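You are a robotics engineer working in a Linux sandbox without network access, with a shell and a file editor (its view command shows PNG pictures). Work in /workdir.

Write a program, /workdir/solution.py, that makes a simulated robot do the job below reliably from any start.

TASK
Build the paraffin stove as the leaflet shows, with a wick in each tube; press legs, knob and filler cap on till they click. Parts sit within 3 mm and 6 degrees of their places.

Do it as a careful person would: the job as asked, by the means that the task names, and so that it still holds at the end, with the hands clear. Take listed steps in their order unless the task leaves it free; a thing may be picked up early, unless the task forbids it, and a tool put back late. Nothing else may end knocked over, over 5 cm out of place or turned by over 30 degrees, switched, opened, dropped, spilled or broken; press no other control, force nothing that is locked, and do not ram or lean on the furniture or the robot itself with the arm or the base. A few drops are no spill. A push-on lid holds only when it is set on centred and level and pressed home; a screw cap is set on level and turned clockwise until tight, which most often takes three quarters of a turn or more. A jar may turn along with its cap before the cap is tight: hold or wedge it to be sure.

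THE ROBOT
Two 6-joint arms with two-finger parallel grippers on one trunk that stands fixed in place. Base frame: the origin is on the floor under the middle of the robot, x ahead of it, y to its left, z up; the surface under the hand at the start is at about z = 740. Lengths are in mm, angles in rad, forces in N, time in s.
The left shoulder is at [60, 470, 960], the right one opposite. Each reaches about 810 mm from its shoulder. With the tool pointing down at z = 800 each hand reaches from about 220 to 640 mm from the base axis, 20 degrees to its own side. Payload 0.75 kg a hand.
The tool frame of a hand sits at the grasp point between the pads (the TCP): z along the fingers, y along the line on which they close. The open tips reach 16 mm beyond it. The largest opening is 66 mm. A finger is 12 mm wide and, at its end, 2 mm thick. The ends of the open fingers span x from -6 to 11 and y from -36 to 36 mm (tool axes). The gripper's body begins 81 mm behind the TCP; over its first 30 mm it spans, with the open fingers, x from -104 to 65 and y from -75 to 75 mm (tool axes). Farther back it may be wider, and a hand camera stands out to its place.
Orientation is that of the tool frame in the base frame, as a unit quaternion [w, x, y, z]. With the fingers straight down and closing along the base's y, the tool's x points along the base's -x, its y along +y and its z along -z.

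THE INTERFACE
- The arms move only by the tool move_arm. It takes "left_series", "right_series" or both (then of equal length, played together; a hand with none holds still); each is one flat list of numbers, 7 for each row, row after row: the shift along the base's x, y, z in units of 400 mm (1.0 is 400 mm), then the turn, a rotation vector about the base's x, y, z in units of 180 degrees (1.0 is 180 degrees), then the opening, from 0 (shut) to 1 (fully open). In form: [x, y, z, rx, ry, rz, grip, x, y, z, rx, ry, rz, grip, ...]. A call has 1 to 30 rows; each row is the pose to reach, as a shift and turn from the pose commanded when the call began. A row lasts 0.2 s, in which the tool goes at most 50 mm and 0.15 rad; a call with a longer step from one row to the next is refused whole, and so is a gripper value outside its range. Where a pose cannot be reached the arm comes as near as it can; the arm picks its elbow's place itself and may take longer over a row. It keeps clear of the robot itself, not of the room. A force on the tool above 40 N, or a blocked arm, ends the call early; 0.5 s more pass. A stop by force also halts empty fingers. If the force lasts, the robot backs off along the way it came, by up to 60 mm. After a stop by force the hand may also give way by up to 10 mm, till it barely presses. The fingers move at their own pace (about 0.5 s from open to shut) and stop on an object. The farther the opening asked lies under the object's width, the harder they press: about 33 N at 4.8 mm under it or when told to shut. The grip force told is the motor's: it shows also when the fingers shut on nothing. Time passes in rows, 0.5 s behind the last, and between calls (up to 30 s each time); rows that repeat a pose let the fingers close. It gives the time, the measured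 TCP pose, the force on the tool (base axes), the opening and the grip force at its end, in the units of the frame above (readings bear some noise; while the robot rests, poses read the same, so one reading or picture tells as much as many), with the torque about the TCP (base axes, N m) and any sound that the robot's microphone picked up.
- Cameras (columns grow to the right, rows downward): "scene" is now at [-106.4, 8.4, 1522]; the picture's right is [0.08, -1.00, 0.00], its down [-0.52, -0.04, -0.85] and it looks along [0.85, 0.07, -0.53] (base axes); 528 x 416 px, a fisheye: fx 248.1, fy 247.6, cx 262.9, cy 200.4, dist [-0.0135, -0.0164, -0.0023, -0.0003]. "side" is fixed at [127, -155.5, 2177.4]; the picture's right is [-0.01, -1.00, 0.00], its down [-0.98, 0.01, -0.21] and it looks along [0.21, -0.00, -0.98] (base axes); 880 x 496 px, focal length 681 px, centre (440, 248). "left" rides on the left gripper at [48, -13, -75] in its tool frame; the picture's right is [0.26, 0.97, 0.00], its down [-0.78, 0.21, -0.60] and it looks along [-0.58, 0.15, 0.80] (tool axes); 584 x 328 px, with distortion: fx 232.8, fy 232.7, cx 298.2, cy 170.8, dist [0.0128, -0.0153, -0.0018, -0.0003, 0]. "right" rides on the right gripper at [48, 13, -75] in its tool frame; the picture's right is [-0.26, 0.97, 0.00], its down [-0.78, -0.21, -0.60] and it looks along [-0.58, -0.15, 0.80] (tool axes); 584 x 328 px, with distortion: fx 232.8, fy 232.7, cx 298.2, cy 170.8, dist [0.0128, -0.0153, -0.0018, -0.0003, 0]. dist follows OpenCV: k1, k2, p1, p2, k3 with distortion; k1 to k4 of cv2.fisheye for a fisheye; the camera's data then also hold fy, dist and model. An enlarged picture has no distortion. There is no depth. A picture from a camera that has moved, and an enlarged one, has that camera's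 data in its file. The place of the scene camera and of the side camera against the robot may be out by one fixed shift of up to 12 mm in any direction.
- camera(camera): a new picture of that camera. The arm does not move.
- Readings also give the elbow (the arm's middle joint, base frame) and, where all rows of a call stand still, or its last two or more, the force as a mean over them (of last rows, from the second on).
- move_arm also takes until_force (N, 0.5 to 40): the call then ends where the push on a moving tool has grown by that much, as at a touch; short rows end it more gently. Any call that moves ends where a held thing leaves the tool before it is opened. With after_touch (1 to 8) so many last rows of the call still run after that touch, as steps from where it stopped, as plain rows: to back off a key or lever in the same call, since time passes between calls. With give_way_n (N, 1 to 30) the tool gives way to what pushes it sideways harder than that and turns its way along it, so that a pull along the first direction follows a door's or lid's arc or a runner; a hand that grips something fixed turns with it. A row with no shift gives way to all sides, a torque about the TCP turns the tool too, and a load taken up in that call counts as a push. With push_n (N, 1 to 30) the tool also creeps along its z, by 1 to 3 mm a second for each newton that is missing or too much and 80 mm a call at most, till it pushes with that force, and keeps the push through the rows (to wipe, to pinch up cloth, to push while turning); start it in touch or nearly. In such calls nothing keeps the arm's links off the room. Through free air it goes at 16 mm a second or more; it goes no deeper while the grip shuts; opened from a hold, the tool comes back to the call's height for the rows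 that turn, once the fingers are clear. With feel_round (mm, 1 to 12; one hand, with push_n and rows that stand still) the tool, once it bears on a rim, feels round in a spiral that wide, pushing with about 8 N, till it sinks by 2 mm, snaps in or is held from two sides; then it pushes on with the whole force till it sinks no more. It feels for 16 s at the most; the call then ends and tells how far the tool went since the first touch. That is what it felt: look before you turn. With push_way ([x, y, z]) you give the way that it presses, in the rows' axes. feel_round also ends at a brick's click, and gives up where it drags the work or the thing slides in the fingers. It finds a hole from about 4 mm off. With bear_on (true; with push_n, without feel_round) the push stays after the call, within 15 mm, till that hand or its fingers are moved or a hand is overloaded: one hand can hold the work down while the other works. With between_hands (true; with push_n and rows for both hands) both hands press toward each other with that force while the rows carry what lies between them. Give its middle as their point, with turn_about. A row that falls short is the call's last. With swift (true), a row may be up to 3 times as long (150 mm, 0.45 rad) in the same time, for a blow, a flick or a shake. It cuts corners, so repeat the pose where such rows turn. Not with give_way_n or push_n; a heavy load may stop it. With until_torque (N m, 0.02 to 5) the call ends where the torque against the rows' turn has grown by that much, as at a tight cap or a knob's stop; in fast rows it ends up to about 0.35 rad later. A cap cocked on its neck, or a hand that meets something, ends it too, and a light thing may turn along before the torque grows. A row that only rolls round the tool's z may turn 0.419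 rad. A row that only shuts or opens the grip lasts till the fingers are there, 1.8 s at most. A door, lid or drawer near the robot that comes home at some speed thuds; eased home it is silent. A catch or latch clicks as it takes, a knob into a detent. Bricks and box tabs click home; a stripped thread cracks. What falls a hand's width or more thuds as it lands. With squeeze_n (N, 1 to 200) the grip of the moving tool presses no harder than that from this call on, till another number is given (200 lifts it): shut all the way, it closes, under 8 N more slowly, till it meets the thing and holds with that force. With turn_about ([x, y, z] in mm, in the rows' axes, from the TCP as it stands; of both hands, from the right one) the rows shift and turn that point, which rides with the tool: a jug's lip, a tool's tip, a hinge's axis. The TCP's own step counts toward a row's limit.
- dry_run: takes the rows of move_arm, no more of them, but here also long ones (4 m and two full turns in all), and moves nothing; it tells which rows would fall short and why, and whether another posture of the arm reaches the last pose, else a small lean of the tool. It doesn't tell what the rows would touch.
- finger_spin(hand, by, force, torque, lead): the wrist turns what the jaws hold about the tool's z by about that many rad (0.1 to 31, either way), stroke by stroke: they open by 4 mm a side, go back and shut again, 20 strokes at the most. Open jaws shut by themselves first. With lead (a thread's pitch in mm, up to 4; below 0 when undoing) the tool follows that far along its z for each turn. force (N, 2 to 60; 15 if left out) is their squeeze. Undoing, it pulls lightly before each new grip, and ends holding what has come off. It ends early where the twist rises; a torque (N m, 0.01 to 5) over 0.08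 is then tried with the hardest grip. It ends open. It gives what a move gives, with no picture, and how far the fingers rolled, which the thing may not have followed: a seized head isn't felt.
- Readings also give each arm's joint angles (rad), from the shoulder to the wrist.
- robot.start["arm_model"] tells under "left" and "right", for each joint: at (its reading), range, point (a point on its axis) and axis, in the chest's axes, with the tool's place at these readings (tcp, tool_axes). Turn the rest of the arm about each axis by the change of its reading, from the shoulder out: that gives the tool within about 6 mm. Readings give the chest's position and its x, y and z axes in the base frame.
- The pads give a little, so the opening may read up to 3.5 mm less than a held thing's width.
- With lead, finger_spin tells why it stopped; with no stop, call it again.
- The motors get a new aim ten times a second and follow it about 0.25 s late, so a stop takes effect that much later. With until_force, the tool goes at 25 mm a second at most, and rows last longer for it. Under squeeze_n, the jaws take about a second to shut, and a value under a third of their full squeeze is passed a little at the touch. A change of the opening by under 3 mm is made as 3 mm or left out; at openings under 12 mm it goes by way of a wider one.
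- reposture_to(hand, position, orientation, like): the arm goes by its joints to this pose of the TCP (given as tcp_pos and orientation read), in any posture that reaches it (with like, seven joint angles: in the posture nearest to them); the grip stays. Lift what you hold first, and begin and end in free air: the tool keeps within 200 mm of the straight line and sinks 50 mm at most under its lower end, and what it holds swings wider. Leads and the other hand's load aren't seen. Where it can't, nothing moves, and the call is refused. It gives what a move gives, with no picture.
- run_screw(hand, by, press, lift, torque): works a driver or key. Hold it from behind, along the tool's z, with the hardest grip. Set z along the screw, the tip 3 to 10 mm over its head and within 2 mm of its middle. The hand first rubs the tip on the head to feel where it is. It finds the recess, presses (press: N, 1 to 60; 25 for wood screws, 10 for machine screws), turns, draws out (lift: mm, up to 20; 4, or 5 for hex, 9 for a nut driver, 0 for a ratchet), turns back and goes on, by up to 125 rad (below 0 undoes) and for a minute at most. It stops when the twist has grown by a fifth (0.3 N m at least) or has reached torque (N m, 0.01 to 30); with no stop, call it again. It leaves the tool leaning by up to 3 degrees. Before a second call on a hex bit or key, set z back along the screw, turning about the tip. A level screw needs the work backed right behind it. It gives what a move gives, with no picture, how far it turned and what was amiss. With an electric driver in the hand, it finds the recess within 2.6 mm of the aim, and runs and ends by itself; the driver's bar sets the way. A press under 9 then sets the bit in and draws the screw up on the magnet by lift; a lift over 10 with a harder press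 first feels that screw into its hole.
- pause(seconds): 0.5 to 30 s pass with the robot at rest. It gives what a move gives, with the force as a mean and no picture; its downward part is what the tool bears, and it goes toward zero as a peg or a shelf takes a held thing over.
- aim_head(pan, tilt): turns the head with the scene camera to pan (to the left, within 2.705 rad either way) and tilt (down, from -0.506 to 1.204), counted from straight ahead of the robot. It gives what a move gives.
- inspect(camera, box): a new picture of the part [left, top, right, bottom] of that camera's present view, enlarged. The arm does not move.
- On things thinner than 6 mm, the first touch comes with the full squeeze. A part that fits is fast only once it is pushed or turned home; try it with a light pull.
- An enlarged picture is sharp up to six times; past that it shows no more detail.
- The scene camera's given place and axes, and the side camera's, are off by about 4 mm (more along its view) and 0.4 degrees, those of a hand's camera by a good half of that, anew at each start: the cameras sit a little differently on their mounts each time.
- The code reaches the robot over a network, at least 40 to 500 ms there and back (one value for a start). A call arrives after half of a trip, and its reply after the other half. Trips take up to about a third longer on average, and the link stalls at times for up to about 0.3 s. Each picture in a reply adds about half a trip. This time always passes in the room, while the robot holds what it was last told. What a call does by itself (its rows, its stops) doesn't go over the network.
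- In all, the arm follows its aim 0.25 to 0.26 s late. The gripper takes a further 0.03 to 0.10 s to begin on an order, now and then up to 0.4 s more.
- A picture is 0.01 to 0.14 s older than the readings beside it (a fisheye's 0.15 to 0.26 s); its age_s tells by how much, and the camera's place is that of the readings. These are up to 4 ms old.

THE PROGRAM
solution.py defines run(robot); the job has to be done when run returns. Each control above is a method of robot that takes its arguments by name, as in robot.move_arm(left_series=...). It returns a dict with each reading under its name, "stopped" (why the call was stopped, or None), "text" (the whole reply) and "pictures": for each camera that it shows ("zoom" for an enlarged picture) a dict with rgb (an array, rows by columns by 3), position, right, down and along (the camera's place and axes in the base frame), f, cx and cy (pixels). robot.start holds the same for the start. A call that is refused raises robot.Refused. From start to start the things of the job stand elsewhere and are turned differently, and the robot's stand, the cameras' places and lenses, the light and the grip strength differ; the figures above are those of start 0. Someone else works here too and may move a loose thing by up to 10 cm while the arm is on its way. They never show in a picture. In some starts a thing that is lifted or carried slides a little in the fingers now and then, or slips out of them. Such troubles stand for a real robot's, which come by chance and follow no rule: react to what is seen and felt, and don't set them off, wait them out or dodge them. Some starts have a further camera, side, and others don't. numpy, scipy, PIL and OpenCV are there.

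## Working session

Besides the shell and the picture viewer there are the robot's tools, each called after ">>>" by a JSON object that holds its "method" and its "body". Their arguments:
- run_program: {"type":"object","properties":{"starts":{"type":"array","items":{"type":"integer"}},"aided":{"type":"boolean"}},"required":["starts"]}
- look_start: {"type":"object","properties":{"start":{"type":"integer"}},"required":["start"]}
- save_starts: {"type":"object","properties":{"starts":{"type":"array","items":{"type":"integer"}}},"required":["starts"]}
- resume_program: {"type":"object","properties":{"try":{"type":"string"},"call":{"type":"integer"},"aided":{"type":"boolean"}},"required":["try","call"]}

Start 0 reads:
time_s: 0.0
left_tcp_pos: [348.5, 60.9, 990.7]
left_orientation: [-0.005, 0.002, 1.0, 0.007]
left_wrist_force: [0.6, -0.3, 0.4]
left_ft_torque: [-0.02, -0.01, 0.0]
left_grip_width: 65.9
left_grip_force: 0.0
left_joint angles: [0.956, 0.532, 0.0, 1.031, 0.0, 1.593, 0.953]
left_elbow: [176.9, 304.0, 1188.0]
right_tcp_pos: [352.6, -345.0, 1052.1]
right_orientation: [-0.004, -0.001, 1.0, -0.003]
right_wrist_force: [0.1, 1.0, 0.0]
right_ft_torque: [0.04, -0.03, 0.04]
right_grip_width: 65.9
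right_grip_force: 0.1
right_joint angles: [0.405, -0.127, 0.0, 1.742, 0.0, 1.538, 0.401]
right_elbow: [79.1, -461.9, 1264.9]
chest position: [0.1, 0.1, 960.0]
chest axes: [[1.0, 0.0, 0.0], [0.0, 1.0, 0.0], [0.0, 0.0, 1.0]]
head pan, tilt: [0.084, 0.553]
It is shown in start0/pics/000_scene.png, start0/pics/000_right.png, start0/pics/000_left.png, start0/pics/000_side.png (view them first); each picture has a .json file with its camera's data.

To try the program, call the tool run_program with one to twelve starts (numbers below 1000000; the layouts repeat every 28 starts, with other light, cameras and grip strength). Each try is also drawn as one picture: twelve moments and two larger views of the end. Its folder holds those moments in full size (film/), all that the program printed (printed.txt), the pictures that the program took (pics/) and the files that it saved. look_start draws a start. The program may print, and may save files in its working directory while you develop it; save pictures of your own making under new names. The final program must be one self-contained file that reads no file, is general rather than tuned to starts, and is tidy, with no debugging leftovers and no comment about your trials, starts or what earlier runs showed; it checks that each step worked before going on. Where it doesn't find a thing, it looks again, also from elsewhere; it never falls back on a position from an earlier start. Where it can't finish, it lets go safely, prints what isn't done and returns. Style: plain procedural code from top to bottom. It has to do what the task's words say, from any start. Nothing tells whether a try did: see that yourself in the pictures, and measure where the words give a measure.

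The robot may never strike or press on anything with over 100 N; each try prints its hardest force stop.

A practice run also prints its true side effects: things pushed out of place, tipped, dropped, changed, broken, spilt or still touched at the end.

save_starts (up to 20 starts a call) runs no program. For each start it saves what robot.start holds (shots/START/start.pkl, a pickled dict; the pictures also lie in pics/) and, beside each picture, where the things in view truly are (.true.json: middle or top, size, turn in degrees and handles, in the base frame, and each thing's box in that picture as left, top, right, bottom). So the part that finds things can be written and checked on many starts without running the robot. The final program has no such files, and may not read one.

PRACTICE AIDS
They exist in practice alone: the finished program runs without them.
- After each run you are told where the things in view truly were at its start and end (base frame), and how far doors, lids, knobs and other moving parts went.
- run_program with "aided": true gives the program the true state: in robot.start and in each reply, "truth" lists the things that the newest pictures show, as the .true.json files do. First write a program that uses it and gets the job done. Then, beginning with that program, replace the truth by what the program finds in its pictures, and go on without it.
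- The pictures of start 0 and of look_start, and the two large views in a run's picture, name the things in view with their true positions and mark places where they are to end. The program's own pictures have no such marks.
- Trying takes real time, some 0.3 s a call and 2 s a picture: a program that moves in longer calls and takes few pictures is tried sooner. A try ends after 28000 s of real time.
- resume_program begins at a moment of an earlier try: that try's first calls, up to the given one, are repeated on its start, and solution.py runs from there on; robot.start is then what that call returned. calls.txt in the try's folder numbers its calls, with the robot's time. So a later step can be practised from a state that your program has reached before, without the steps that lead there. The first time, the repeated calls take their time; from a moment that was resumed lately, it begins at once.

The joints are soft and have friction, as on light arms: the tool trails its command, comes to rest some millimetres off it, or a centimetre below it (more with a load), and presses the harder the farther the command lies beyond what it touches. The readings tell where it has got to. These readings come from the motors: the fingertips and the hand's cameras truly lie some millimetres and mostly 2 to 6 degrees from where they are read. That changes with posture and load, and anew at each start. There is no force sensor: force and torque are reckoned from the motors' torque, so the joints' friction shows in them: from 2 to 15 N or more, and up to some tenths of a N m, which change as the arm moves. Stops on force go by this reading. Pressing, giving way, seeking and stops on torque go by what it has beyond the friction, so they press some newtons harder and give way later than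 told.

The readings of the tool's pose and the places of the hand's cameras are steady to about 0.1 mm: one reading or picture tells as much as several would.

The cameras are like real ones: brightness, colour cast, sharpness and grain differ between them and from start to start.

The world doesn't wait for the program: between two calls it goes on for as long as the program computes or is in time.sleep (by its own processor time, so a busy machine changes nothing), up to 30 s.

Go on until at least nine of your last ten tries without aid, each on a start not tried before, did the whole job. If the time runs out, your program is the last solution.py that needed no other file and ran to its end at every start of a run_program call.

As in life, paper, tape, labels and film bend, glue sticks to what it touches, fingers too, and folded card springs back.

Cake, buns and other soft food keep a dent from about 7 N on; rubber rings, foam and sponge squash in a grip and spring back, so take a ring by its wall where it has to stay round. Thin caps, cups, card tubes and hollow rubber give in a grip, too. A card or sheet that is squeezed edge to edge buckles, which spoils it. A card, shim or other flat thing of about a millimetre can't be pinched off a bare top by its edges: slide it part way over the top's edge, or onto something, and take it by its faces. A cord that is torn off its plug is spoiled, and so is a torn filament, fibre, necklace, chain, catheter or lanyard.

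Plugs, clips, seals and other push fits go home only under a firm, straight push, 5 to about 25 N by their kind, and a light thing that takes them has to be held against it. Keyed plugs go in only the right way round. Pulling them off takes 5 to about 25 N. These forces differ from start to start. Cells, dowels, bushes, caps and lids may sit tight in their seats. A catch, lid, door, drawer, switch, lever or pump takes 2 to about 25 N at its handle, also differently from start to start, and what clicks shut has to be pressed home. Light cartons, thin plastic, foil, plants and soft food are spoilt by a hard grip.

```bash
cd /workdir; ls -laR . | head -50; cat start0/pics/*.json; nproc; free -g; python3 -c "import cv2, scipy, numpy; print(cv2.__version__, scipy.__version__, numpy.__version__)"
```

```text
.:
total 16
drwxr-xr-x  4 agent agent 4096 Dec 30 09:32 .
drwxr-xr-x 22 root  root  4096 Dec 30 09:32 ..
drwxr-xr-x  2 agent agent 4096 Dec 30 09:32 pics
drwxr-xr-x  3 agent agent 4096 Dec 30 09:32 start0

./pics:
total 8
drwxr-xr-x 2 agent agent 4096 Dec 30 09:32 .
drwxr-xr-x 4 agent agent 4096 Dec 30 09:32 ..

./start0:
total 12
drwxr-xr-x 3 agent agent 4096 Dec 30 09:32 .
drwxr-xr-x 4 agent agent 4096 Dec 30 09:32 ..
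drwxr-xr-x 2 agent agent 4096 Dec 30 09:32 pics

./start0/pics:
total 1432
drwxr-xr-x 2 agent agent   4096 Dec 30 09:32 .
drwxr-xr-x 3 agent agent   4096 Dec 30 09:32 ..
-rw-r--r-- 1 agent agent    274 Jan  1  1970 000_left.json
-rw-r--r-- 1 agent agent 301764 Jan  1  1970 000_left.png
-rw-r--r-- 1 agent agent    278 Jan  1  1970 000_right.json
-rw-r--r-- 1 agent agent 274817 Jan  1  1970 000_right.png
-rw-r--r-- 1 agent agent    274 Jan  1  1970 000_scene.json
-rw-r--r-- 1 agent agent 252274 Jan  1  1970 000_scene.png
-rw-r--r-- 1 agent agent    198 Jan  1  1970 000_side.json
-rw-r--r-- 1 agent agent 604446 Jan  1  1970 000_side.png
{"position": [301.5, 47.8, 1066.4], "right": [-0.2529, 0.9674, 0.0164], "down": [0.781, 0.1941, 0.5936], "along": [0.5711, 0.1629, -0.8046], "f": 232.8, "cx": 298.2, "cy": 170.8, "fy": 232.7, "dist": [0.0128, -0.0153, -0.0018, -0.0003, 0], "model": "radial", "age_s": 0.032}{"position": [305.0, -331.8, 1127.5], "right": [0.2546, 0.967, -0.0056], "down": [0.7809, -0.2022, 0.5909], "along": [0.5704, -0.1548, -0.8067], "f": 232.8, "cx": 298.2, "cy": 170.8, "fy": 232.7, "dist": [0.0128, -0.0153, -0.0018, -0.0003, 0], "model": "radial", "age_s": 0.056}{"position": [-106.4, 8.4, 1522.0], "right": [0.0832, -0.9965, 0.0], "down": [-0.5243, -0.0438, -0.8504], "along": [0.8474, 0.0708, -0.5262], "f": 248.1, "cx": 262.9, "cy": 200.4, "fy": 247.6, "dist": [-0.0135, -0.0164, -0.0023, -0.0003], "model": "fisheye", "age_s": 0.191}{"position": [127.0, -155.5, 2177.4], "right": [-0.0112, -0.9999, 0.0], "down": [-0.9768, 0.0109, -0.2137], "along": [0.2137, -0.0024, -0.9769], "f": 681.4, "cx": 440.0, "cy": 248.0, "age_s": 0.077}2
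               total        used        free      shared  buff/cache   available
Mem:               3           0           3           0           0           3
Swap:              0           0           0
4.12.0 1.16.1 2.3.5
```

View /workdir/start0/pics/000_scene.png

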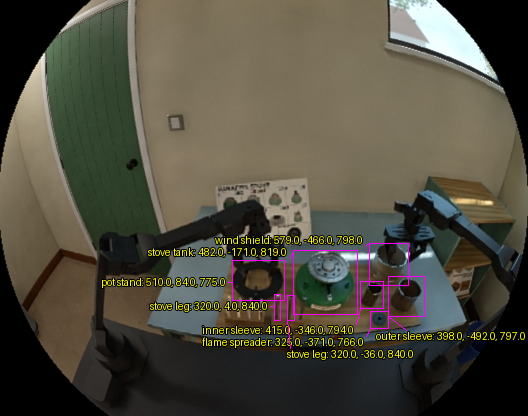

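View /workdir/start0/pics/000_side.png

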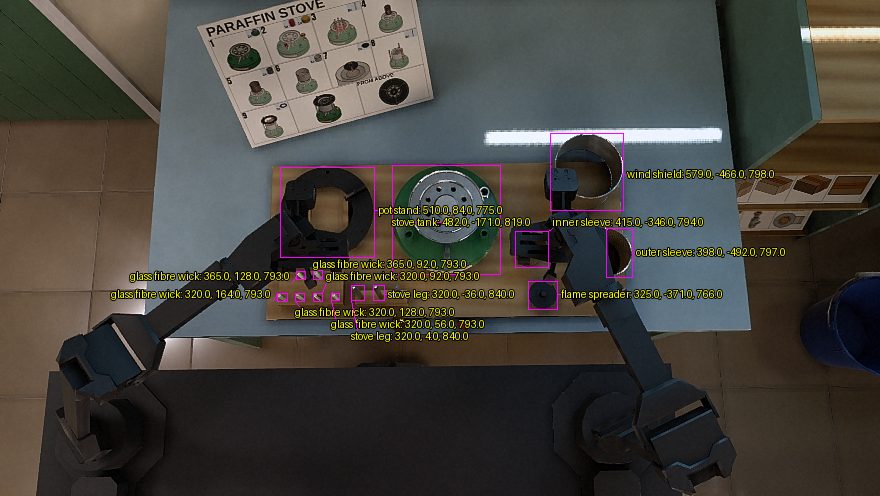

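View /workdir/start0/pics/000_left.png

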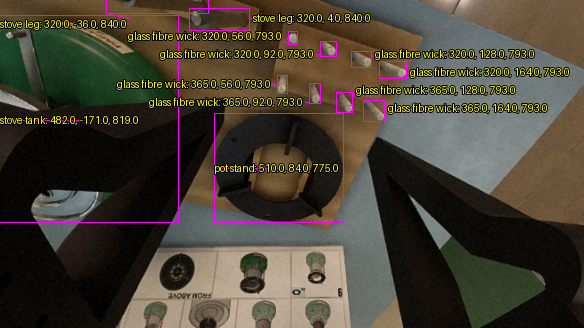

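View /workdir/start0/pics/000_right.png

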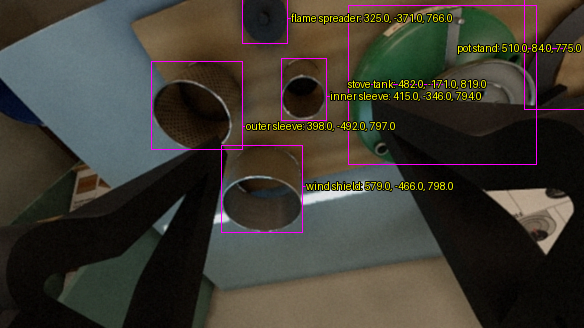

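>>> {"method": "save_starts", "body": {"starts": [0,1,2,3,4,5,6,7,8,9,10,11,12,13]}}

```text
shots/0: start.pkl, pics/000_scene.true.json, pics/000_right.true.json, pics/000_left.true.json, pics/000_side.true.json
shots/1: start.pkl, pics/000_scene.true.json, pics/000_right.true.json, pics/000_left.true.json, pics/000_side.true.json
shots/2: start.pkl, pics/000_scene.true.json, pics/000_right.true.json, pics/000_left.true.json, pics/000_side.true.json
shots/3: start.pkl, pics/000_scene.true.json, pics/000_right.true.json, pics/000_left.true.json, pics/000_side.true.json
shots/4: start.pkl, pics/000_scene.true.json, pics/000_right.true.json, pics/000_left.true.json, pics/000_side.true.json
shots/5: start.pkl, pics/000_scene.true.json, pics/000_right.true.json, pics/000_left.true.json, pics/000_side.true.json
shots/6: start.pkl, pics/000_scene.true.json, pics/000_right.true.json, pics/000_left.true.json, pics/000_side.true.json
shots/7: start.pkl, pics/000_scene.true.json, pics/000_right.true.json, pics/000_left.true.json, pics/000_side.true.json
shots/8: start.pkl, pics/000_scene.true.json, pics/000_right.true.json, pics/000_left.true.json, pics/000_side.true.json
shots/9: start.pkl, pics/000_scene.true.json, pics/000_right.true.json, pics/000_left.true.json, pics/000_side.true.json
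shots/10: start.pkl, pics/000_scene.true.json, pics/000_right.true.json, pics/000_left.true.json, pics/000_side.true.json
shots/11: start.pkl, pics/000_scene.true.json, pics/000_right.true.json, pics/000_left.true.json, pics/000_side.true.json
shots/12: start.pkl, pics/000_scene.true.json, pics/000_right.true.json, pics/000_left.true.json, pics/000_side.true.json
shots/13: start.pkl, pics/000_scene.true.json, pics/000_right.true.json, pics/000_left.true.json, pics/000_side.true.json
```

>>> {"method": "look_start", "body": {"start": 1}}

```text
time_s: 0.0
left_tcp_pos: [301.3, 186.8, 1119.3]
left_orientation: [-0.004, 0.0, 1.0, 0.004]
left_wrist_force: [0.6, -0.4, -0.5]
left_ft_torque: [0.04, -0.02, 0.02]
left_grip_width: 66.0
left_grip_force: 0.0
left_joint angles: [0.866, 0.073, 0.0, 1.281, 0.0, 1.799, 0.864]
left_elbow: [113.0, 408.1, 1254.8]
right_tcp_pos: [285.8, -46.9, 1059.3]
right_orientation: [-0.003, -0.001, 1.0, -0.005]
right_wrist_force: [1.0, 0.9, 1.3]
right_ft_torque: [-0.05, 0.01, 0.02]
right_grip_width: 66.0
right_grip_force: 0.1
right_joint angles: [1.08, 0.464, 0.0, 0.915, 0.002, 1.777, 1.077]
right_elbow: [147.9, -305.2, 1202.1]
chest position: [-0.0, -0.0, 960.0]
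chest axes: [[1.0, 0.0004, 0.0], [-0.0004, 1.0, 0.0], [0.0, 0.0, 1.0]]
head pan, tilt: [0.028, 0.738]
pictures: runs/002_start1/pics/000_scene.png, runs/002_start1/pics/000_right.png, runs/002_start1/pics/000_left.png, runs/002_start1/pics/000_side.png
```

```bash
cd /workdir; ls; cat shots/0/pics/000_side.true.json; echo; cat shots/0/pics/000_scene.true.json; python3 -c "
import pickle
s=pickle.load(open('shots/0/start.pkl','rb'))
for k,v in s.items():
    if k!='pictures': print(k,':',v)
    else: print({c:{kk:(vv if kk!='rgb' else vv.shape) for kk,vv in d.items()} for c,d in v.items()})
"
```

```text
pics
runs
shots
start0
{"time_s": 0.0, "things": [{"name": "stove tank", "centre": [482.0, -171.0, 819.0], "size": [224.0, 230.0, 135.0], "yaw": -90.0, "tilt": 0, "foot_top_z": [752.0, 887.0], "box": [392, 165, 500, 274]}, {"name": "glass fibre wick", "centre": [320.0, 164.0, 793.0], "size": [8.0, 8.0, 83.0], "yaw": -90.0, "tilt": 0, "foot_top_z": [752.0, 835.0], "box": [277, 293, 287, 301]}, {"name": "glass fibre wick", "centre": [320.0, 128.0, 793.0], "size": [8.0, 8.0, 83.0], "yaw": -90.0, "tilt": 0, "foot_top_z": [752.0, 835.0], "box": [295, 293, 304, 301]}, {"name": "glass fibre wick", "centre": [320.0, 92.0, 793.0], "size": [8.0, 8.0, 83.0], "yaw": -90.0, "tilt": 0, "foot_top_z": [752.0, 835.0], "box": [313, 293, 322, 301]}, {"name": "glass fibre wick", "centre": [320.0, 56.0, 793.0], "size": [8.0, 8.0, 83.0], "yaw": -90.0, "tilt": 0, "foot_top_z": [752.0, 835.0], "box": [331, 293, 339, 300]}, {"name": "glass fibre wick", "centre": [365.0, 164.0, 793.0], "size": [8.0, 8.0, 83.0], "yaw": -90.0, "tilt": 0, "foot_top_z": [752.0, 835.0]}, {"name": "glass fibre wick", "centre": [365.0, 128.0, 793.0], "size": [8.0, 8.0, 83.0], "yaw": -90.0, "tilt": 0, "foot_top_z": [752.0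, 835.0], "box": [296, 271, 305, 279]}, {"name": "glass fibre wick", "centre": [365.0, 92.0, 793.0], "size": [8.0, 8.0, 83.0], "yaw": -90.0, "tilt": 0, "foot_top_z": [752.0, 835.0], "box": [313, 270, 322, 279]}, {"name": "glass fibre wick", "centre": [365.0, 56.0, 793.0], "size": [8.0, 8.0, 83.0], "yaw": -90.0, "tilt": 0, "foot_top_z": [752.0, 835.0]}, {"name": "inner sleeve", "centre": [415.0, -346.0, 794.0], "size": [58.0, 58.0, 85.0], "yaw": -90.0, "tilt": 0, "foot_top_z": [752.0, 837.0], "box": [515, 231, 548, 267]}, {"name": "outer sleeve", "centre": [398.0, -492.0, 797.0], "size": [100.0, 100.0, 90.0], "yaw": 93.0, "tilt": 0, "foot_top_z": [752.0, 842.0], "box": [606, 228, 632, 277]}, {"name": "wind shield", "centre": [579.0, -466.0, 798.0], "size": [141.0, 141.0, 92.0], "yaw": 98.0, "tilt": 0, "foot_top_z": [752.0, 844.0], "box": [550, 133, 623, 210]}, {"name": "flame spreader", "centre": [325.0, -371.0, 766.0], "size": [59.0, 59.0, 28.0], "yaw": -90.0, "tilt": 0, "foot_top_z": [752.0, 780.0], "box": [528, 281, 557, 309]}, {"name": "pot stand", "centre": [510.0, 84.0, 775.0], "size": [200.0, 200.0, 23.0], "yaw": -90.0, "tilt": 0, "foot_top_z": [764.0, 787.0], "box": [280, 167, 374, 257]}, {"name": "stove leg", "centre": [320.0, 4.0, 840.0], "size": [10.0, 10.0, 177.0], "yaw": -90.0, "tilt": 0, "foot_top_z": [752.0, 929.0], "box": [351, 285, 364, 300]}, {"name": "stove leg", "centre": [320.0, -36.0, 840.0], "size": [10.0, 10.0, 177.0], "yaw": -90.0, "tilt": 0, "foot_top_z": [752.0, 929.0], "box": [373, 285, 384, 300]}]}
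{"time_s": 0.0, "things": [{"name": "stove tank", "centre": [482.0, -171.0, 819.0], "size": [224.0, 230.0, 135.0], "yaw": -90.0, "tilt": 0, "foot_top_z": [752.0, 887.0], "box": [293, 250, 357, 314]}, {"name": "glass fibre wick", "centre": [320.0, 164.0, 793.0], "size": [8.0, 8.0, 83.0], "yaw": -90.0, "tilt": 0, "foot_top_z": [752.0, 835.0]}, {"name": "glass fibre wick", "centre": [320.0, 128.0, 793.0], "size": [8.0, 8.0, 83.0], "yaw": -90.0, "tilt": 0, "foot_top_z": [752.0, 835.0]}, {"name": "glass fibre wick", "centre": [320.0, 92.0, 793.0], "size": [8.0, 8.0, 83.0], "yaw": -90.0, "tilt": 0, "foot_top_z": [752.0, 835.0]}, {"name": "glass fibre wick", "centre": [320.0, 56.0, 793.0], "size": [8.0, 8.0, 83.0], "yaw": -90.0, "tilt": 0, "foot_top_z": [752.0, 835.0]}, {"name": "glass fibre wick", "centre": [365.0, 164.0, 793.0], "size": [8.0, 8.0, 83.0], "yaw": -90.0, "tilt": 0, "foot_top_z": [752.0, 835.0]}, {"name": "glass fibre wick", "centre": [365.0, 128.0, 793.0], "size": [8.0, 8.0, 83.0], "yaw": -90.0, "tilt": 0, "foot_top_z": [752.0, 835.0]}, {"name": "glass fibre wick", "centre": [365.0, 92.0, 793.0], "size": [8.0, 8.0, 83.0], "yaw": -90.0, "tilt": 0, "foot_top_z": [752.0, 835.0]}, {"name": "glass fibre wick", "centre": [365.0, 56.0, 793.0], "size": [8.0, 8.0, 83.0], "yaw": -90.0, "tilt": 0, "foot_top_z": [752.0, 835.0]}, {"name": "inner sleeve", "centre": [415.0, -346.0, 794.0], "size": [58.0, 58.0, 85.0], "yaw": -90.0, "tilt": 0, "foot_top_z": [752.0, 837.0], "box": [360, 281, 383, 308]}, {"name": "outer sleeve", "centre": [398.0, -492.0, 797.0], "size": [100.0, 100.0, 90.0], "yaw": 93.0, "tilt": 0, "foot_top_z": [752.0, 842.0], "box": [388, 276, 424, 316]}, {"name": "wind shield", "centre": [579.0, -466.0, 798.0], "size": [141.0, 141.0, 92.0], "yaw": 98.0, "tilt":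 0, "foot_top_z": [752.0, 844.0], "box": [369, 243, 408, 285]}, {"name": "flame spreader", "centre": [325.0, -371.0, 766.0], "size": [59.0, 59.0, 28.0], "yaw": -90.0, "tilt": 0, "foot_top_z": [752.0, 780.0], "box": [370, 311, 388, 328]}, {"name": "pot stand", "centre": [510.0, 84.0, 775.0], "size": [200.0, 200.0, 23.0], "yaw": -90.0, "tilt": 0, "foot_top_z": [764.0, 787.0], "box": [232, 260, 284, 300]}, {"name": "stove leg", "centre": [320.0, 4.0, 840.0], "size": [10.0, 10.0, 177.0], "yaw": -90.0, "tilt": 0, "foot_top_z": [752.0, 929.0], "box": [274, 294, 280, 320]}, {"name": "stove leg", "centre": [320.0, -36.0, 840.0], "size": [10.0, 10.0, 177.0], "yaw": -90.0, "tilt": 0, "foot_top_z": [752.0, 929.0], "box": [287, 295, 294, 320]}]}stopped : None
text : time_s: 0.0
left_tcp_pos: [348.5, 60.9, 990.7]
left_orientation: [-0.005, 0.002, 1.0, 0.007]
left_wrist_force: [0.6, -0.3, 0.4]
left_ft_torque: [-0.02, -0.01, 0.0]
left_grip_width: 65.9
left_grip_force: 0.0
left_joint angles: [0.956, 0.532, 0.0, 1.031, 0.0, 1.593, 0.953]
left_elbow: [176.9, 304.0, 1188.0]
right_tcp_pos: [352.6, -345.0, 1052.1]
right_orientation: [-0.004, -0.001, 1.0, -0.003]
right_wrist_force: [0.1, 1.0, 0.0]
right_ft_torque: [0.04, -0.03, 0.04]
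right_grip_width: 65.9
right_grip_force: 0.1
right_joint angles: [0.405, -0.127, 0.0, 1.742, 0.0, 1.538, 0.401]
right_elbow: [79.1, -461.9, 1264.9]
chest position: [0.1, 0.1, 960.0]
chest axes: [[1.0, 0.0, 0.0], [0.0, 1.0, 0.0], [0.0, 0.0, 1.0]]
head pan, tilt: [0.084, 0.553]
time_s : 0.0
left_tcp_pos : [348.5, 60.9, 990.7]
left_orientation : [-0.005, 0.002, 1.0, 0.007]
left_wrist_force : [0.6, -0.3, 0.4]
left_ft_torque : [-0.02, -0.01, 0.0]
left_grip_width : 65.9
left_grip_force : 0.0
left_joint angles : [0.956, 0.532, 0.0, 1.031, 0.0, 1.593, 0.953]
left_elbow : [176.9, 304.0, 1188.0]
right_tcp_pos : [352.6, -345.0, 1052.1]
right_orientation : [-0.004, -0.001, 1.0, -0.003]
right_wrist_force : [0.1, 1.0, 0.0]
right_ft_torque : [0.04, -0.03, 0.04]
right_grip_width : 65.9
right_grip_force : 0.1
right_joint angles : [0.405, -0.127, 0.0, 1.742, 0.0, 1.538, 0.401]
right_elbow : [79.1, -461.9, 1264.9]
chest position : [0.1, 0.1, 960.0]
chest axes : [[1.0, 0.0, 0.0], [0.0, 1.0, 0.0], [0.0, 0.0, 1.0]]
head pan, tilt : [0.084, 0.553]
{'scene': {'position': array([-106.4,    8.4, 1522. ]), 'right': array([ 0.0832, -0.9965,  0.    ]), 'down': array([-0.5243, -0.0438, -0.8504]), 'along': array([ 0.8474,  0.0708, -0.5262]), 'f': 248.1, 'cx': 262.9, 'cy': 200.4, 'fy': 247.6, 'dist': array([-0.0135, -0.0164, -0.0023, -0.0003]), 'model': 'fisheye', 'age_s': 0.191, 'rgb': (416, 528, 3)}, 'right': {'position': array([ 305. , -331.8, 1127.5]), 'right': array([ 0.2546,  0.967 , -0.0056]), 'down': array([ 0.7809, -0.2022,  0.5909]), 'along': array([ 0.5704, -0.1548, -0.8067]), 'f': 232.8, 'cx': 298.2, 'cy': 170.8, 'fy': 232.7, 'dist': array([ 0.0128, -0.0153, -0.0018, -0.0003,  0.    ]), 'model': 'radial', 'age_s': 0.056, 'rgb': (328, 584, 3)}, 'left': {'position': array([ 301.5,   47.8, 1066.4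]), 'right': array([-0.2529,  0.9674,  0.0164]), 'down': array([0.781 , 0.1941, 0.5936]), 'along': array([ 0.5711,  0.1629, -0.8046]), 'f': 232.8, 'cx': 298.2, 'cy': 170.8, 'fy': 232.7, 'dist': array([ 0.0128, -0.0153, -0.0018, -0.0003,  0.    ]), 'model': 'radial', 'age_s': 0.032, 'rgb': (328, 584, 3)}, 'side': {'position': array([ 127. , -155.5, 2177.4]), 'right': array([-0.0112, -0.9999,  0.    ]), 'down': array([-0.9768,  0.0109, -0.2137]), 'along': array([ 0.2137, -0.0024, -0.9769]), 'f': 681.4, 'cx': 440.0, 'cy': 248.0, 'age_s': 0.077, 'rgb': (496, 880, 3)}}
arm_model : {'left': {'at': [0.95679, 0.5325, 0.0, 1.03114, 0.00035, 1.59436, 0.95243], 'range': [[-3.05433, 3.05433], [-1.81514, 1.22173], [0.0, 0.0], [0.03491, 3.10669], [-3.05433, 3.05433], [-1.8326, 2.19911], [-3.05433, 3.05433]], 'point': [[60.0, 470.0, -48.0], [60.0, 470.0, 0.0], [60.0, 470.0, 0.0], [177.3, 303.6, 228.2], [292.6, 140.1, 229.7], [350.2, 58.4, 230.4], [349.2, 59.8, 125.7]], 'axis': [[0.0, 0.0, -1.0], [0.8173, 0.5762, 0.0], [0.0, 0.0, 0.0], [0.8173, 0.5762, 0.0], [-0.5762, 0.8173, -0.0072], [0.8173, 0.5762, -0.0004], [0.0097, -0.0131, 0.9999]], 'slides': [False, False, False, False, False, False, False], 'tcp': [348.3, 61.0, 30.7], 'tool_axes': [[-1.0, 0.0034, 0.009], [0.0035, 0.9999, 0.0131], [-0.0089, 0.0131, -0.9999]]}, 'right': {'at': [0.40439, -0.12793, 0.0, 1.74236, -0.0007, 1.53851, 0.4023], 'range': [[-3.05433, 3.05433], [-1.81514, 1.22173], [0.0, 0.0], [0.03491, 3.10669], [-3.05433, 3.05433], [-1.8326, 2.19911], [-3.05433, 3.05433]], 'point': [[60.0, -470.0, -48.1], [60.0, -470.0, 0.0], [60.0, -470.0, 0.0], [79.1, -461.8, 305.1], [262.8, -383.2, 296.4], [354.6, -343.9, 292.1], [353.6, -344.4, 187.3]], 'axis': [[0.0, 0.0, 1.0], [-0.3935, 0.9193, 0.0], [0.0, 0.0, 0.0], [-0.3935, 0.9193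, 0.0], [0.9184, 0.3932, -0.0436], [-0.3936, 0.9193, -0.0007], [-0.0101, -0.0051, -0.9999]], 'slides': [False, False, False, False, False, False, False], 'tcp': [352.7, -344.9, 92.3], 'tool_axes': [[-1.0, -0.0014, 0.0093], [-0.0015, 1.0, -0.0051], [-0.0093, -0.0051, -0.9999]]}}
```

View /workdir/runs/002_start1/pics/000_side.png

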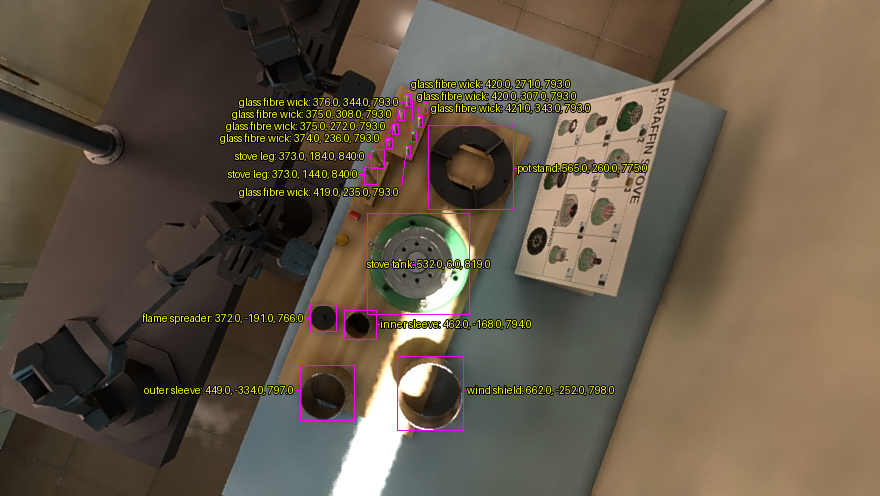

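View /workdir/runs/002_start1/pics/000_scene.png

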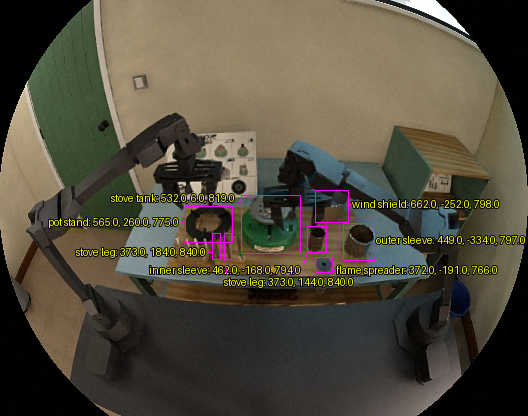

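>>> {"method": "save_starts", "body": {"starts": [14,15,16,17,18,19,20,21,22,23,24,25,26,27]}}

```text
shots/14: start.pkl, pics/000_scene.true.json, pics/000_right.true.json, pics/000_left.true.json, pics/000_side.true.json
shots/15: start.pkl, pics/000_scene.true.json, pics/000_right.true.json, pics/000_left.true.json, pics/000_side.true.json
shots/16: start.pkl, pics/000_scene.true.json, pics/000_right.true.json, pics/000_left.true.json, pics/000_side.true.json
shots/17: start.pkl, pics/000_scene.true.json, pics/000_right.true.json, pics/000_left.true.json, pics/000_side.true.json
shots/18: start.pkl, pics/000_scene.true.json, pics/000_right.true.json, pics/000_left.true.json, pics/000_side.true.json
shots/19: start.pkl, pics/000_scene.true.json, pics/000_right.true.json, pics/000_left.true.json, pics/000_side.true.json
shots/20: start.pkl, pics/000_scene.true.json, pics/000_right.true.json, pics/000_left.true.json, pics/000_side.true.json
shots/21: start.pkl, pics/000_scene.true.json, pics/000_right.true.json, pics/000_left.true.json, pics/000_side.true.json
shots/22: start.pkl, pics/000_scene.true.json, pics/000_right.true.json, pics/000_left.true.json, pics/000_side.true.json
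shots/23: start.pkl, pics/000_scene.true.json, pics/000_right.true.json, pics/000_left.true.json, pics/000_side.true.json
shots/24: start.pkl, pics/000_scene.true.json, pics/000_right.true.json, pics/000_left.true.json, pics/000_side.true.json
shots/25: start.pkl, pics/000_scene.true.json, pics/000_right.true.json, pics/000_left.true.json, pics/000_side.true.json
shots/26: start.pkl, pics/000_scene.true.json, pics/000_right.true.json, pics/000_left.true.json, pics/000_side.true.json
shots/27: start.pkl, pics/000_scene.true.json, pics/000_right.true.json, pics/000_left.true.json, pics/000_side.true.json
```

```bash
cd /workdir; cat > solution.py <<'EOF'
import numpy as np, cv2
from scipy.spatial.transform import Rotation as Rot

def save(name, p):
    cv2.imwrite(name + '.png', p['rgb'][:, :, ::-1])

def run(robot):
    s = robot.start
    print(robot.__dict__.keys() if hasattr(robot,'__dict__') else '', dir(robot))
    r = robot.move_arm(left_series=sum([[0, 0.1*(i+1), 0.03*(i+1), 0,0,0,1] for i in range(8)], []), right_series=sum([[-0.01*(i+1), -0.06*(i+1), 0.01*(i+1), 0,0,0,1] for i in range(8)], []))
    print(r['text'])
    print(r['pictures'].keys())
    r = robot.inspect(camera='side', box=[190, 0, 440, 150]); print(r['text']); save('leaf', r['pictures']['zoom'])
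    r = robot.inspect(camera='side', box=[200, 10, 330, 90]); save('leaf1', r['pictures']['zoom'])
    r = robot.inspect(camera='side', box=[310, 0, 440, 80]); save('leaf2', r['pictures']['zoom'])
    r = robot.inspect(camera='side', box=[215, 65, 345, 150]); save('leaf3', r['pictures']['zoom'])
    r = robot.inspect(camera='side', box=[315, 40, 445, 125]); save('leaf4', r['pictures']['zoom'])
    r = robot.inspect(camera='side', box=[380, 155, 520, 325]); save('tank', r['pictures']['zoom'])
    r = robot.inspect(camera='side', box=[265, 155, 420, 325]); save('left', r['pictures']['zoom'])
    r = robot.inspect(camera='side', box=[500, 125, 650, 325]); save('right', r['pictures']['zoom'])
    r = robot.inspect(camera='scene', box=[210, 175, 320, 255]); save('sleaf', r['pictures']['zoom'])
    r = robot.inspect(camera='scene', box=[280, 240, 370, 335]); save('stank', r['pictures']['zoom'])
    r = robot.inspect(camera='scene', box=[215, 250, 310, 335]); save('sleft', r['pictures']['zoom'])
    r = robot.inspect(camera='scene', box=[350, 235, 440, 335]); save('sright', r['pictures']['zoom'])
    print({k:v for k,v in r['pictures']['zoom'].items() if k!='rgb'})
EOF
```

```text
(no output)
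```

>>> {"method": "run_program", "body": {"starts": [0], "aided": true}}

```text
start 0: the program ran to its end; ended at 5 s after 13 calls; force stops 0; side effects: none; picture: runs/004_start0/film.png
truly, at the start (base frame, mm): stove tank middle [482.0, -171.0, 819.0], turned -90.0 degrees; glass fibre wick middle [320.0, 164.0, 793.0], turned -90.0 degrees; glass fibre wick middle [320.0, 128.0, 793.0], turned -90.0 degrees; glass fibre wick middle [320.0, 92.0, 793.0], turned -90.0 degrees; glass fibre wick middle [320.0, 56.0, 793.0], turned -90.0 degrees; glass fibre wick middle [365.0, 164.0, 793.0], turned -90.0 degrees; glass fibre wick middle [365.0, 128.0, 793.0], turned -90.0 degrees; glass fibre wick middle [365.0, 92.0, 793.0], turned -90.0 degrees; glass fibre wick middle [365.0, 56.0, 793.0], turned -90.0 degrees; inner sleeve middle [415.0, -346.0, 794.0], turned -90.0 degrees; outer sleeve middle [398.0, -492.0, 797.0], turned 93.0 degrees; wind shield middle [579.0, -466.0, 798.0], turned 98.0 degrees; flame spreader middle [325.0, -371.0, 766.0], turned -90.0 degrees; pot stand middle [510.0, 84.0, 775.0], turned -90.0 degrees; stove leg middle [320.0, 4.0, 840.0], turned -90.0 degrees; stove leg middle [320.0, -36.0, 840.0], turned -90.0 degrees
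truly, at the end (base frame, mm): stove tank middle [482.0, -171.0, 819.0], turned -90.0 degrees; glass fibre wick middle [320.0, 164.0, 793.0], turned -90.0 degrees; glass fibre wick middle [320.0, 128.0, 793.0], turned -90.0 degrees; glass fibre wick middle [320.0, 92.0, 793.0], turned -90.0 degrees; glass fibre wick middle [320.0, 56.0, 793.0], turned -90.0 degrees; glass fibre wick middle [365.0, 164.0, 793.0], turned -90.0 degrees; glass fibre wick middle [365.0, 128.0, 793.0], turned -90.0 degrees; glass fibre wick middle [365.0, 92.0, 793.0], turned -90.0 degrees; glass fibre wick middle [365.0, 56.0, 793.0], turned -90.0 degrees; inner sleeve middle [415.0, -346.0, 794.0], turned -90.0 degrees; outer sleeve middle [398.0, -492.0, 797.0], turned 93.0 degrees; wind shield middle [579.0, -466.0, 798.0], turned 98.0 degrees; flame spreader middle [325.0, -371.0, 766.0], turned -90.0 degrees; pot stand middle [510.0, 84.0, 775.0], turned -90.0 degrees; stove leg middle [320.0, 4.0, 840.0], turned -90.0 degrees; stove leg middle [320.0, -36.0, 840.0], turned -90.0 degrees
dict_keys(['_n', 'start']) ['Refused', '__class__', '__delattr__', '__dict__', '__dir__', '__doc__', '__eq__', '__firstlineno__', '__format__', '__ge__', '__getattr__', '__getattribute__', '__getstate__', '__gt__', '__hash__', '__init__', '__init_subclass__', '__le__', '__lt__', '__module__', '__ne__', '__new__', '__reduce__', '__reduce_ex__', '__repr__', '__setattr__', '__sizeof__', '__static_attributes__', '__str__', '__subclasshook__', '__weakref__', '_answer', '_n', 'start']
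time_s: 2.2
left_tcp_pos: [352.5, 377.8, 1091.0]
left_orientation: [-0.005, 0.002, 1.0, 0.0]
left_wrist_force: [9.5, -3.5, 4.8]
left_ft_torque: [-0.06, -0.21, 0.03]
left_grip_width: 65.9
left_grip_force: 0.1
left_joint angles: [0.304, -0.164, 0.0, 1.651, 0.003, 1.667, 0.298]
left_elbow: [69.0, 466.9, 1266.0]
right_tcp_pos: [321.2, -534.7, 1079.2]
right_orientation: [-0.011, -0.001, 1.0, 0.004]
right_wrist_force: [-1.2, 0.2, -7.1]
right_ft_torque: [-0.05, -0.34, -0.06]
right_grip_width: 65.9
right_grip_force: 0.0
right_joint angles: [-0.244, -0.279, 0.0, 1.803, 0.002, 1.642, -0.246]
right_elbow: [35.2, -464.0, 1265.1]
left joints allow a turn about the tool's z of: [3.316, -2.618]
right joints allow a turn about the tool's z of: [3.316, -2.793]
chest position: [0.1, 0.1, 960.0]
chest axes: [[1.0, 0.0, 0.0], [0.0, 1.0, 0.0], [0.0, 0.0, 1.0]]
head pan, tilt: [0.084, 0.553]
dict_keys([])
3.31 times; it has an f, cx and cy of its own
{'position': array([-106.4,    8.4, 1522. ]), 'right': array([ 0.0832, -0.9965,  0.    ]), 'down': array([-0.5243, -0.0438, -0.8504]), 'along': array([ 0.8474,  0.0708, -0.5262]), 'f': 782.4, 'cx': -289.5, 'cy': -104.8, 'age_s': 0.186}
```

```bash
cd /workdir; ls -R runs/004_start0; cat runs/004_start0/calls.txt; python3 -c "
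import cv2,glob
for f in sorted(glob.glob('runs/004_start0/*.png')): print(f, cv2.imread(f).shape)"
```

```text
runs/004_start0:
calls.txt
film
film.png
leaf.png
leaf1.png
leaf2.png
leaf3.png
leaf4.png
left.png
pics
printed.txt
right.png
sleaf.png
sleft.png
solution.py
sright.png
stank.png
tank.png

runs/004_start0/film:
00_0s.png
01_0s.png
02_0s.png
03_5s.png
04_5s.png
05_5s.png
06_5s.png
07_5s.png
08_5s.png
09_5s.png
10_5s.png
11_5s.png

runs/004_start0/pics:
000_left.json
000_left.png
000_right.json
000_right.png
000_scene.json
000_scene.png
000_side.json
000_side.png
002_zoom.json
002_zoom.png
003_zoom.json
003_zoom.png
004_zoom.json
004_zoom.png
005_zoom.json
005_zoom.png
006_zoom.json
006_zoom.png
007_zoom.json
007_zoom.png
008_zoom.json
008_zoom.png
009_zoom.json
009_zoom.png
010_zoom.json
010_zoom.png
011_zoom.json
011_zoom.png
012_zoom.json
012_zoom.png
013_zoom.json
013_zoom.png
1 2.2 s move_arm
2 2.4 s inspect
3 2.7 s inspect
4 2.9 s inspect
5 3.2 s inspect
6 3.4 s inspect
7 3.7 s inspect
8 3.9 s inspect
9 4.2 s inspect
10 4.5 s inspect
11 4.7 s inspect
12 4.9 s inspect
13 5.2 s inspect
runs/004_start0/film.png (1000, 1280, 3)
runs/004_start0/leaf.png (496, 880, 3)
runs/004_start0/leaf1.png (496, 880, 3)
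runs/004_start0/leaf2.png (496, 880, 3)
runs/004_start0/leaf3.png (496, 880, 3)
runs/004_start0/leaf4.png (496, 880, 3)
runs/004_start0/left.png (496, 880, 3)
runs/004_start0/right.png (496, 880, 3)
runs/004_start0/sleaf.png (528, 528, 3)
runs/004_start0/sleft.png (528, 528, 3)
runs/004_start0/sright.png (528, 528, 3)
runs/004_start0/stank.png (528, 528, 3)
runs/004_start0/tank.png (496, 880, 3)
```

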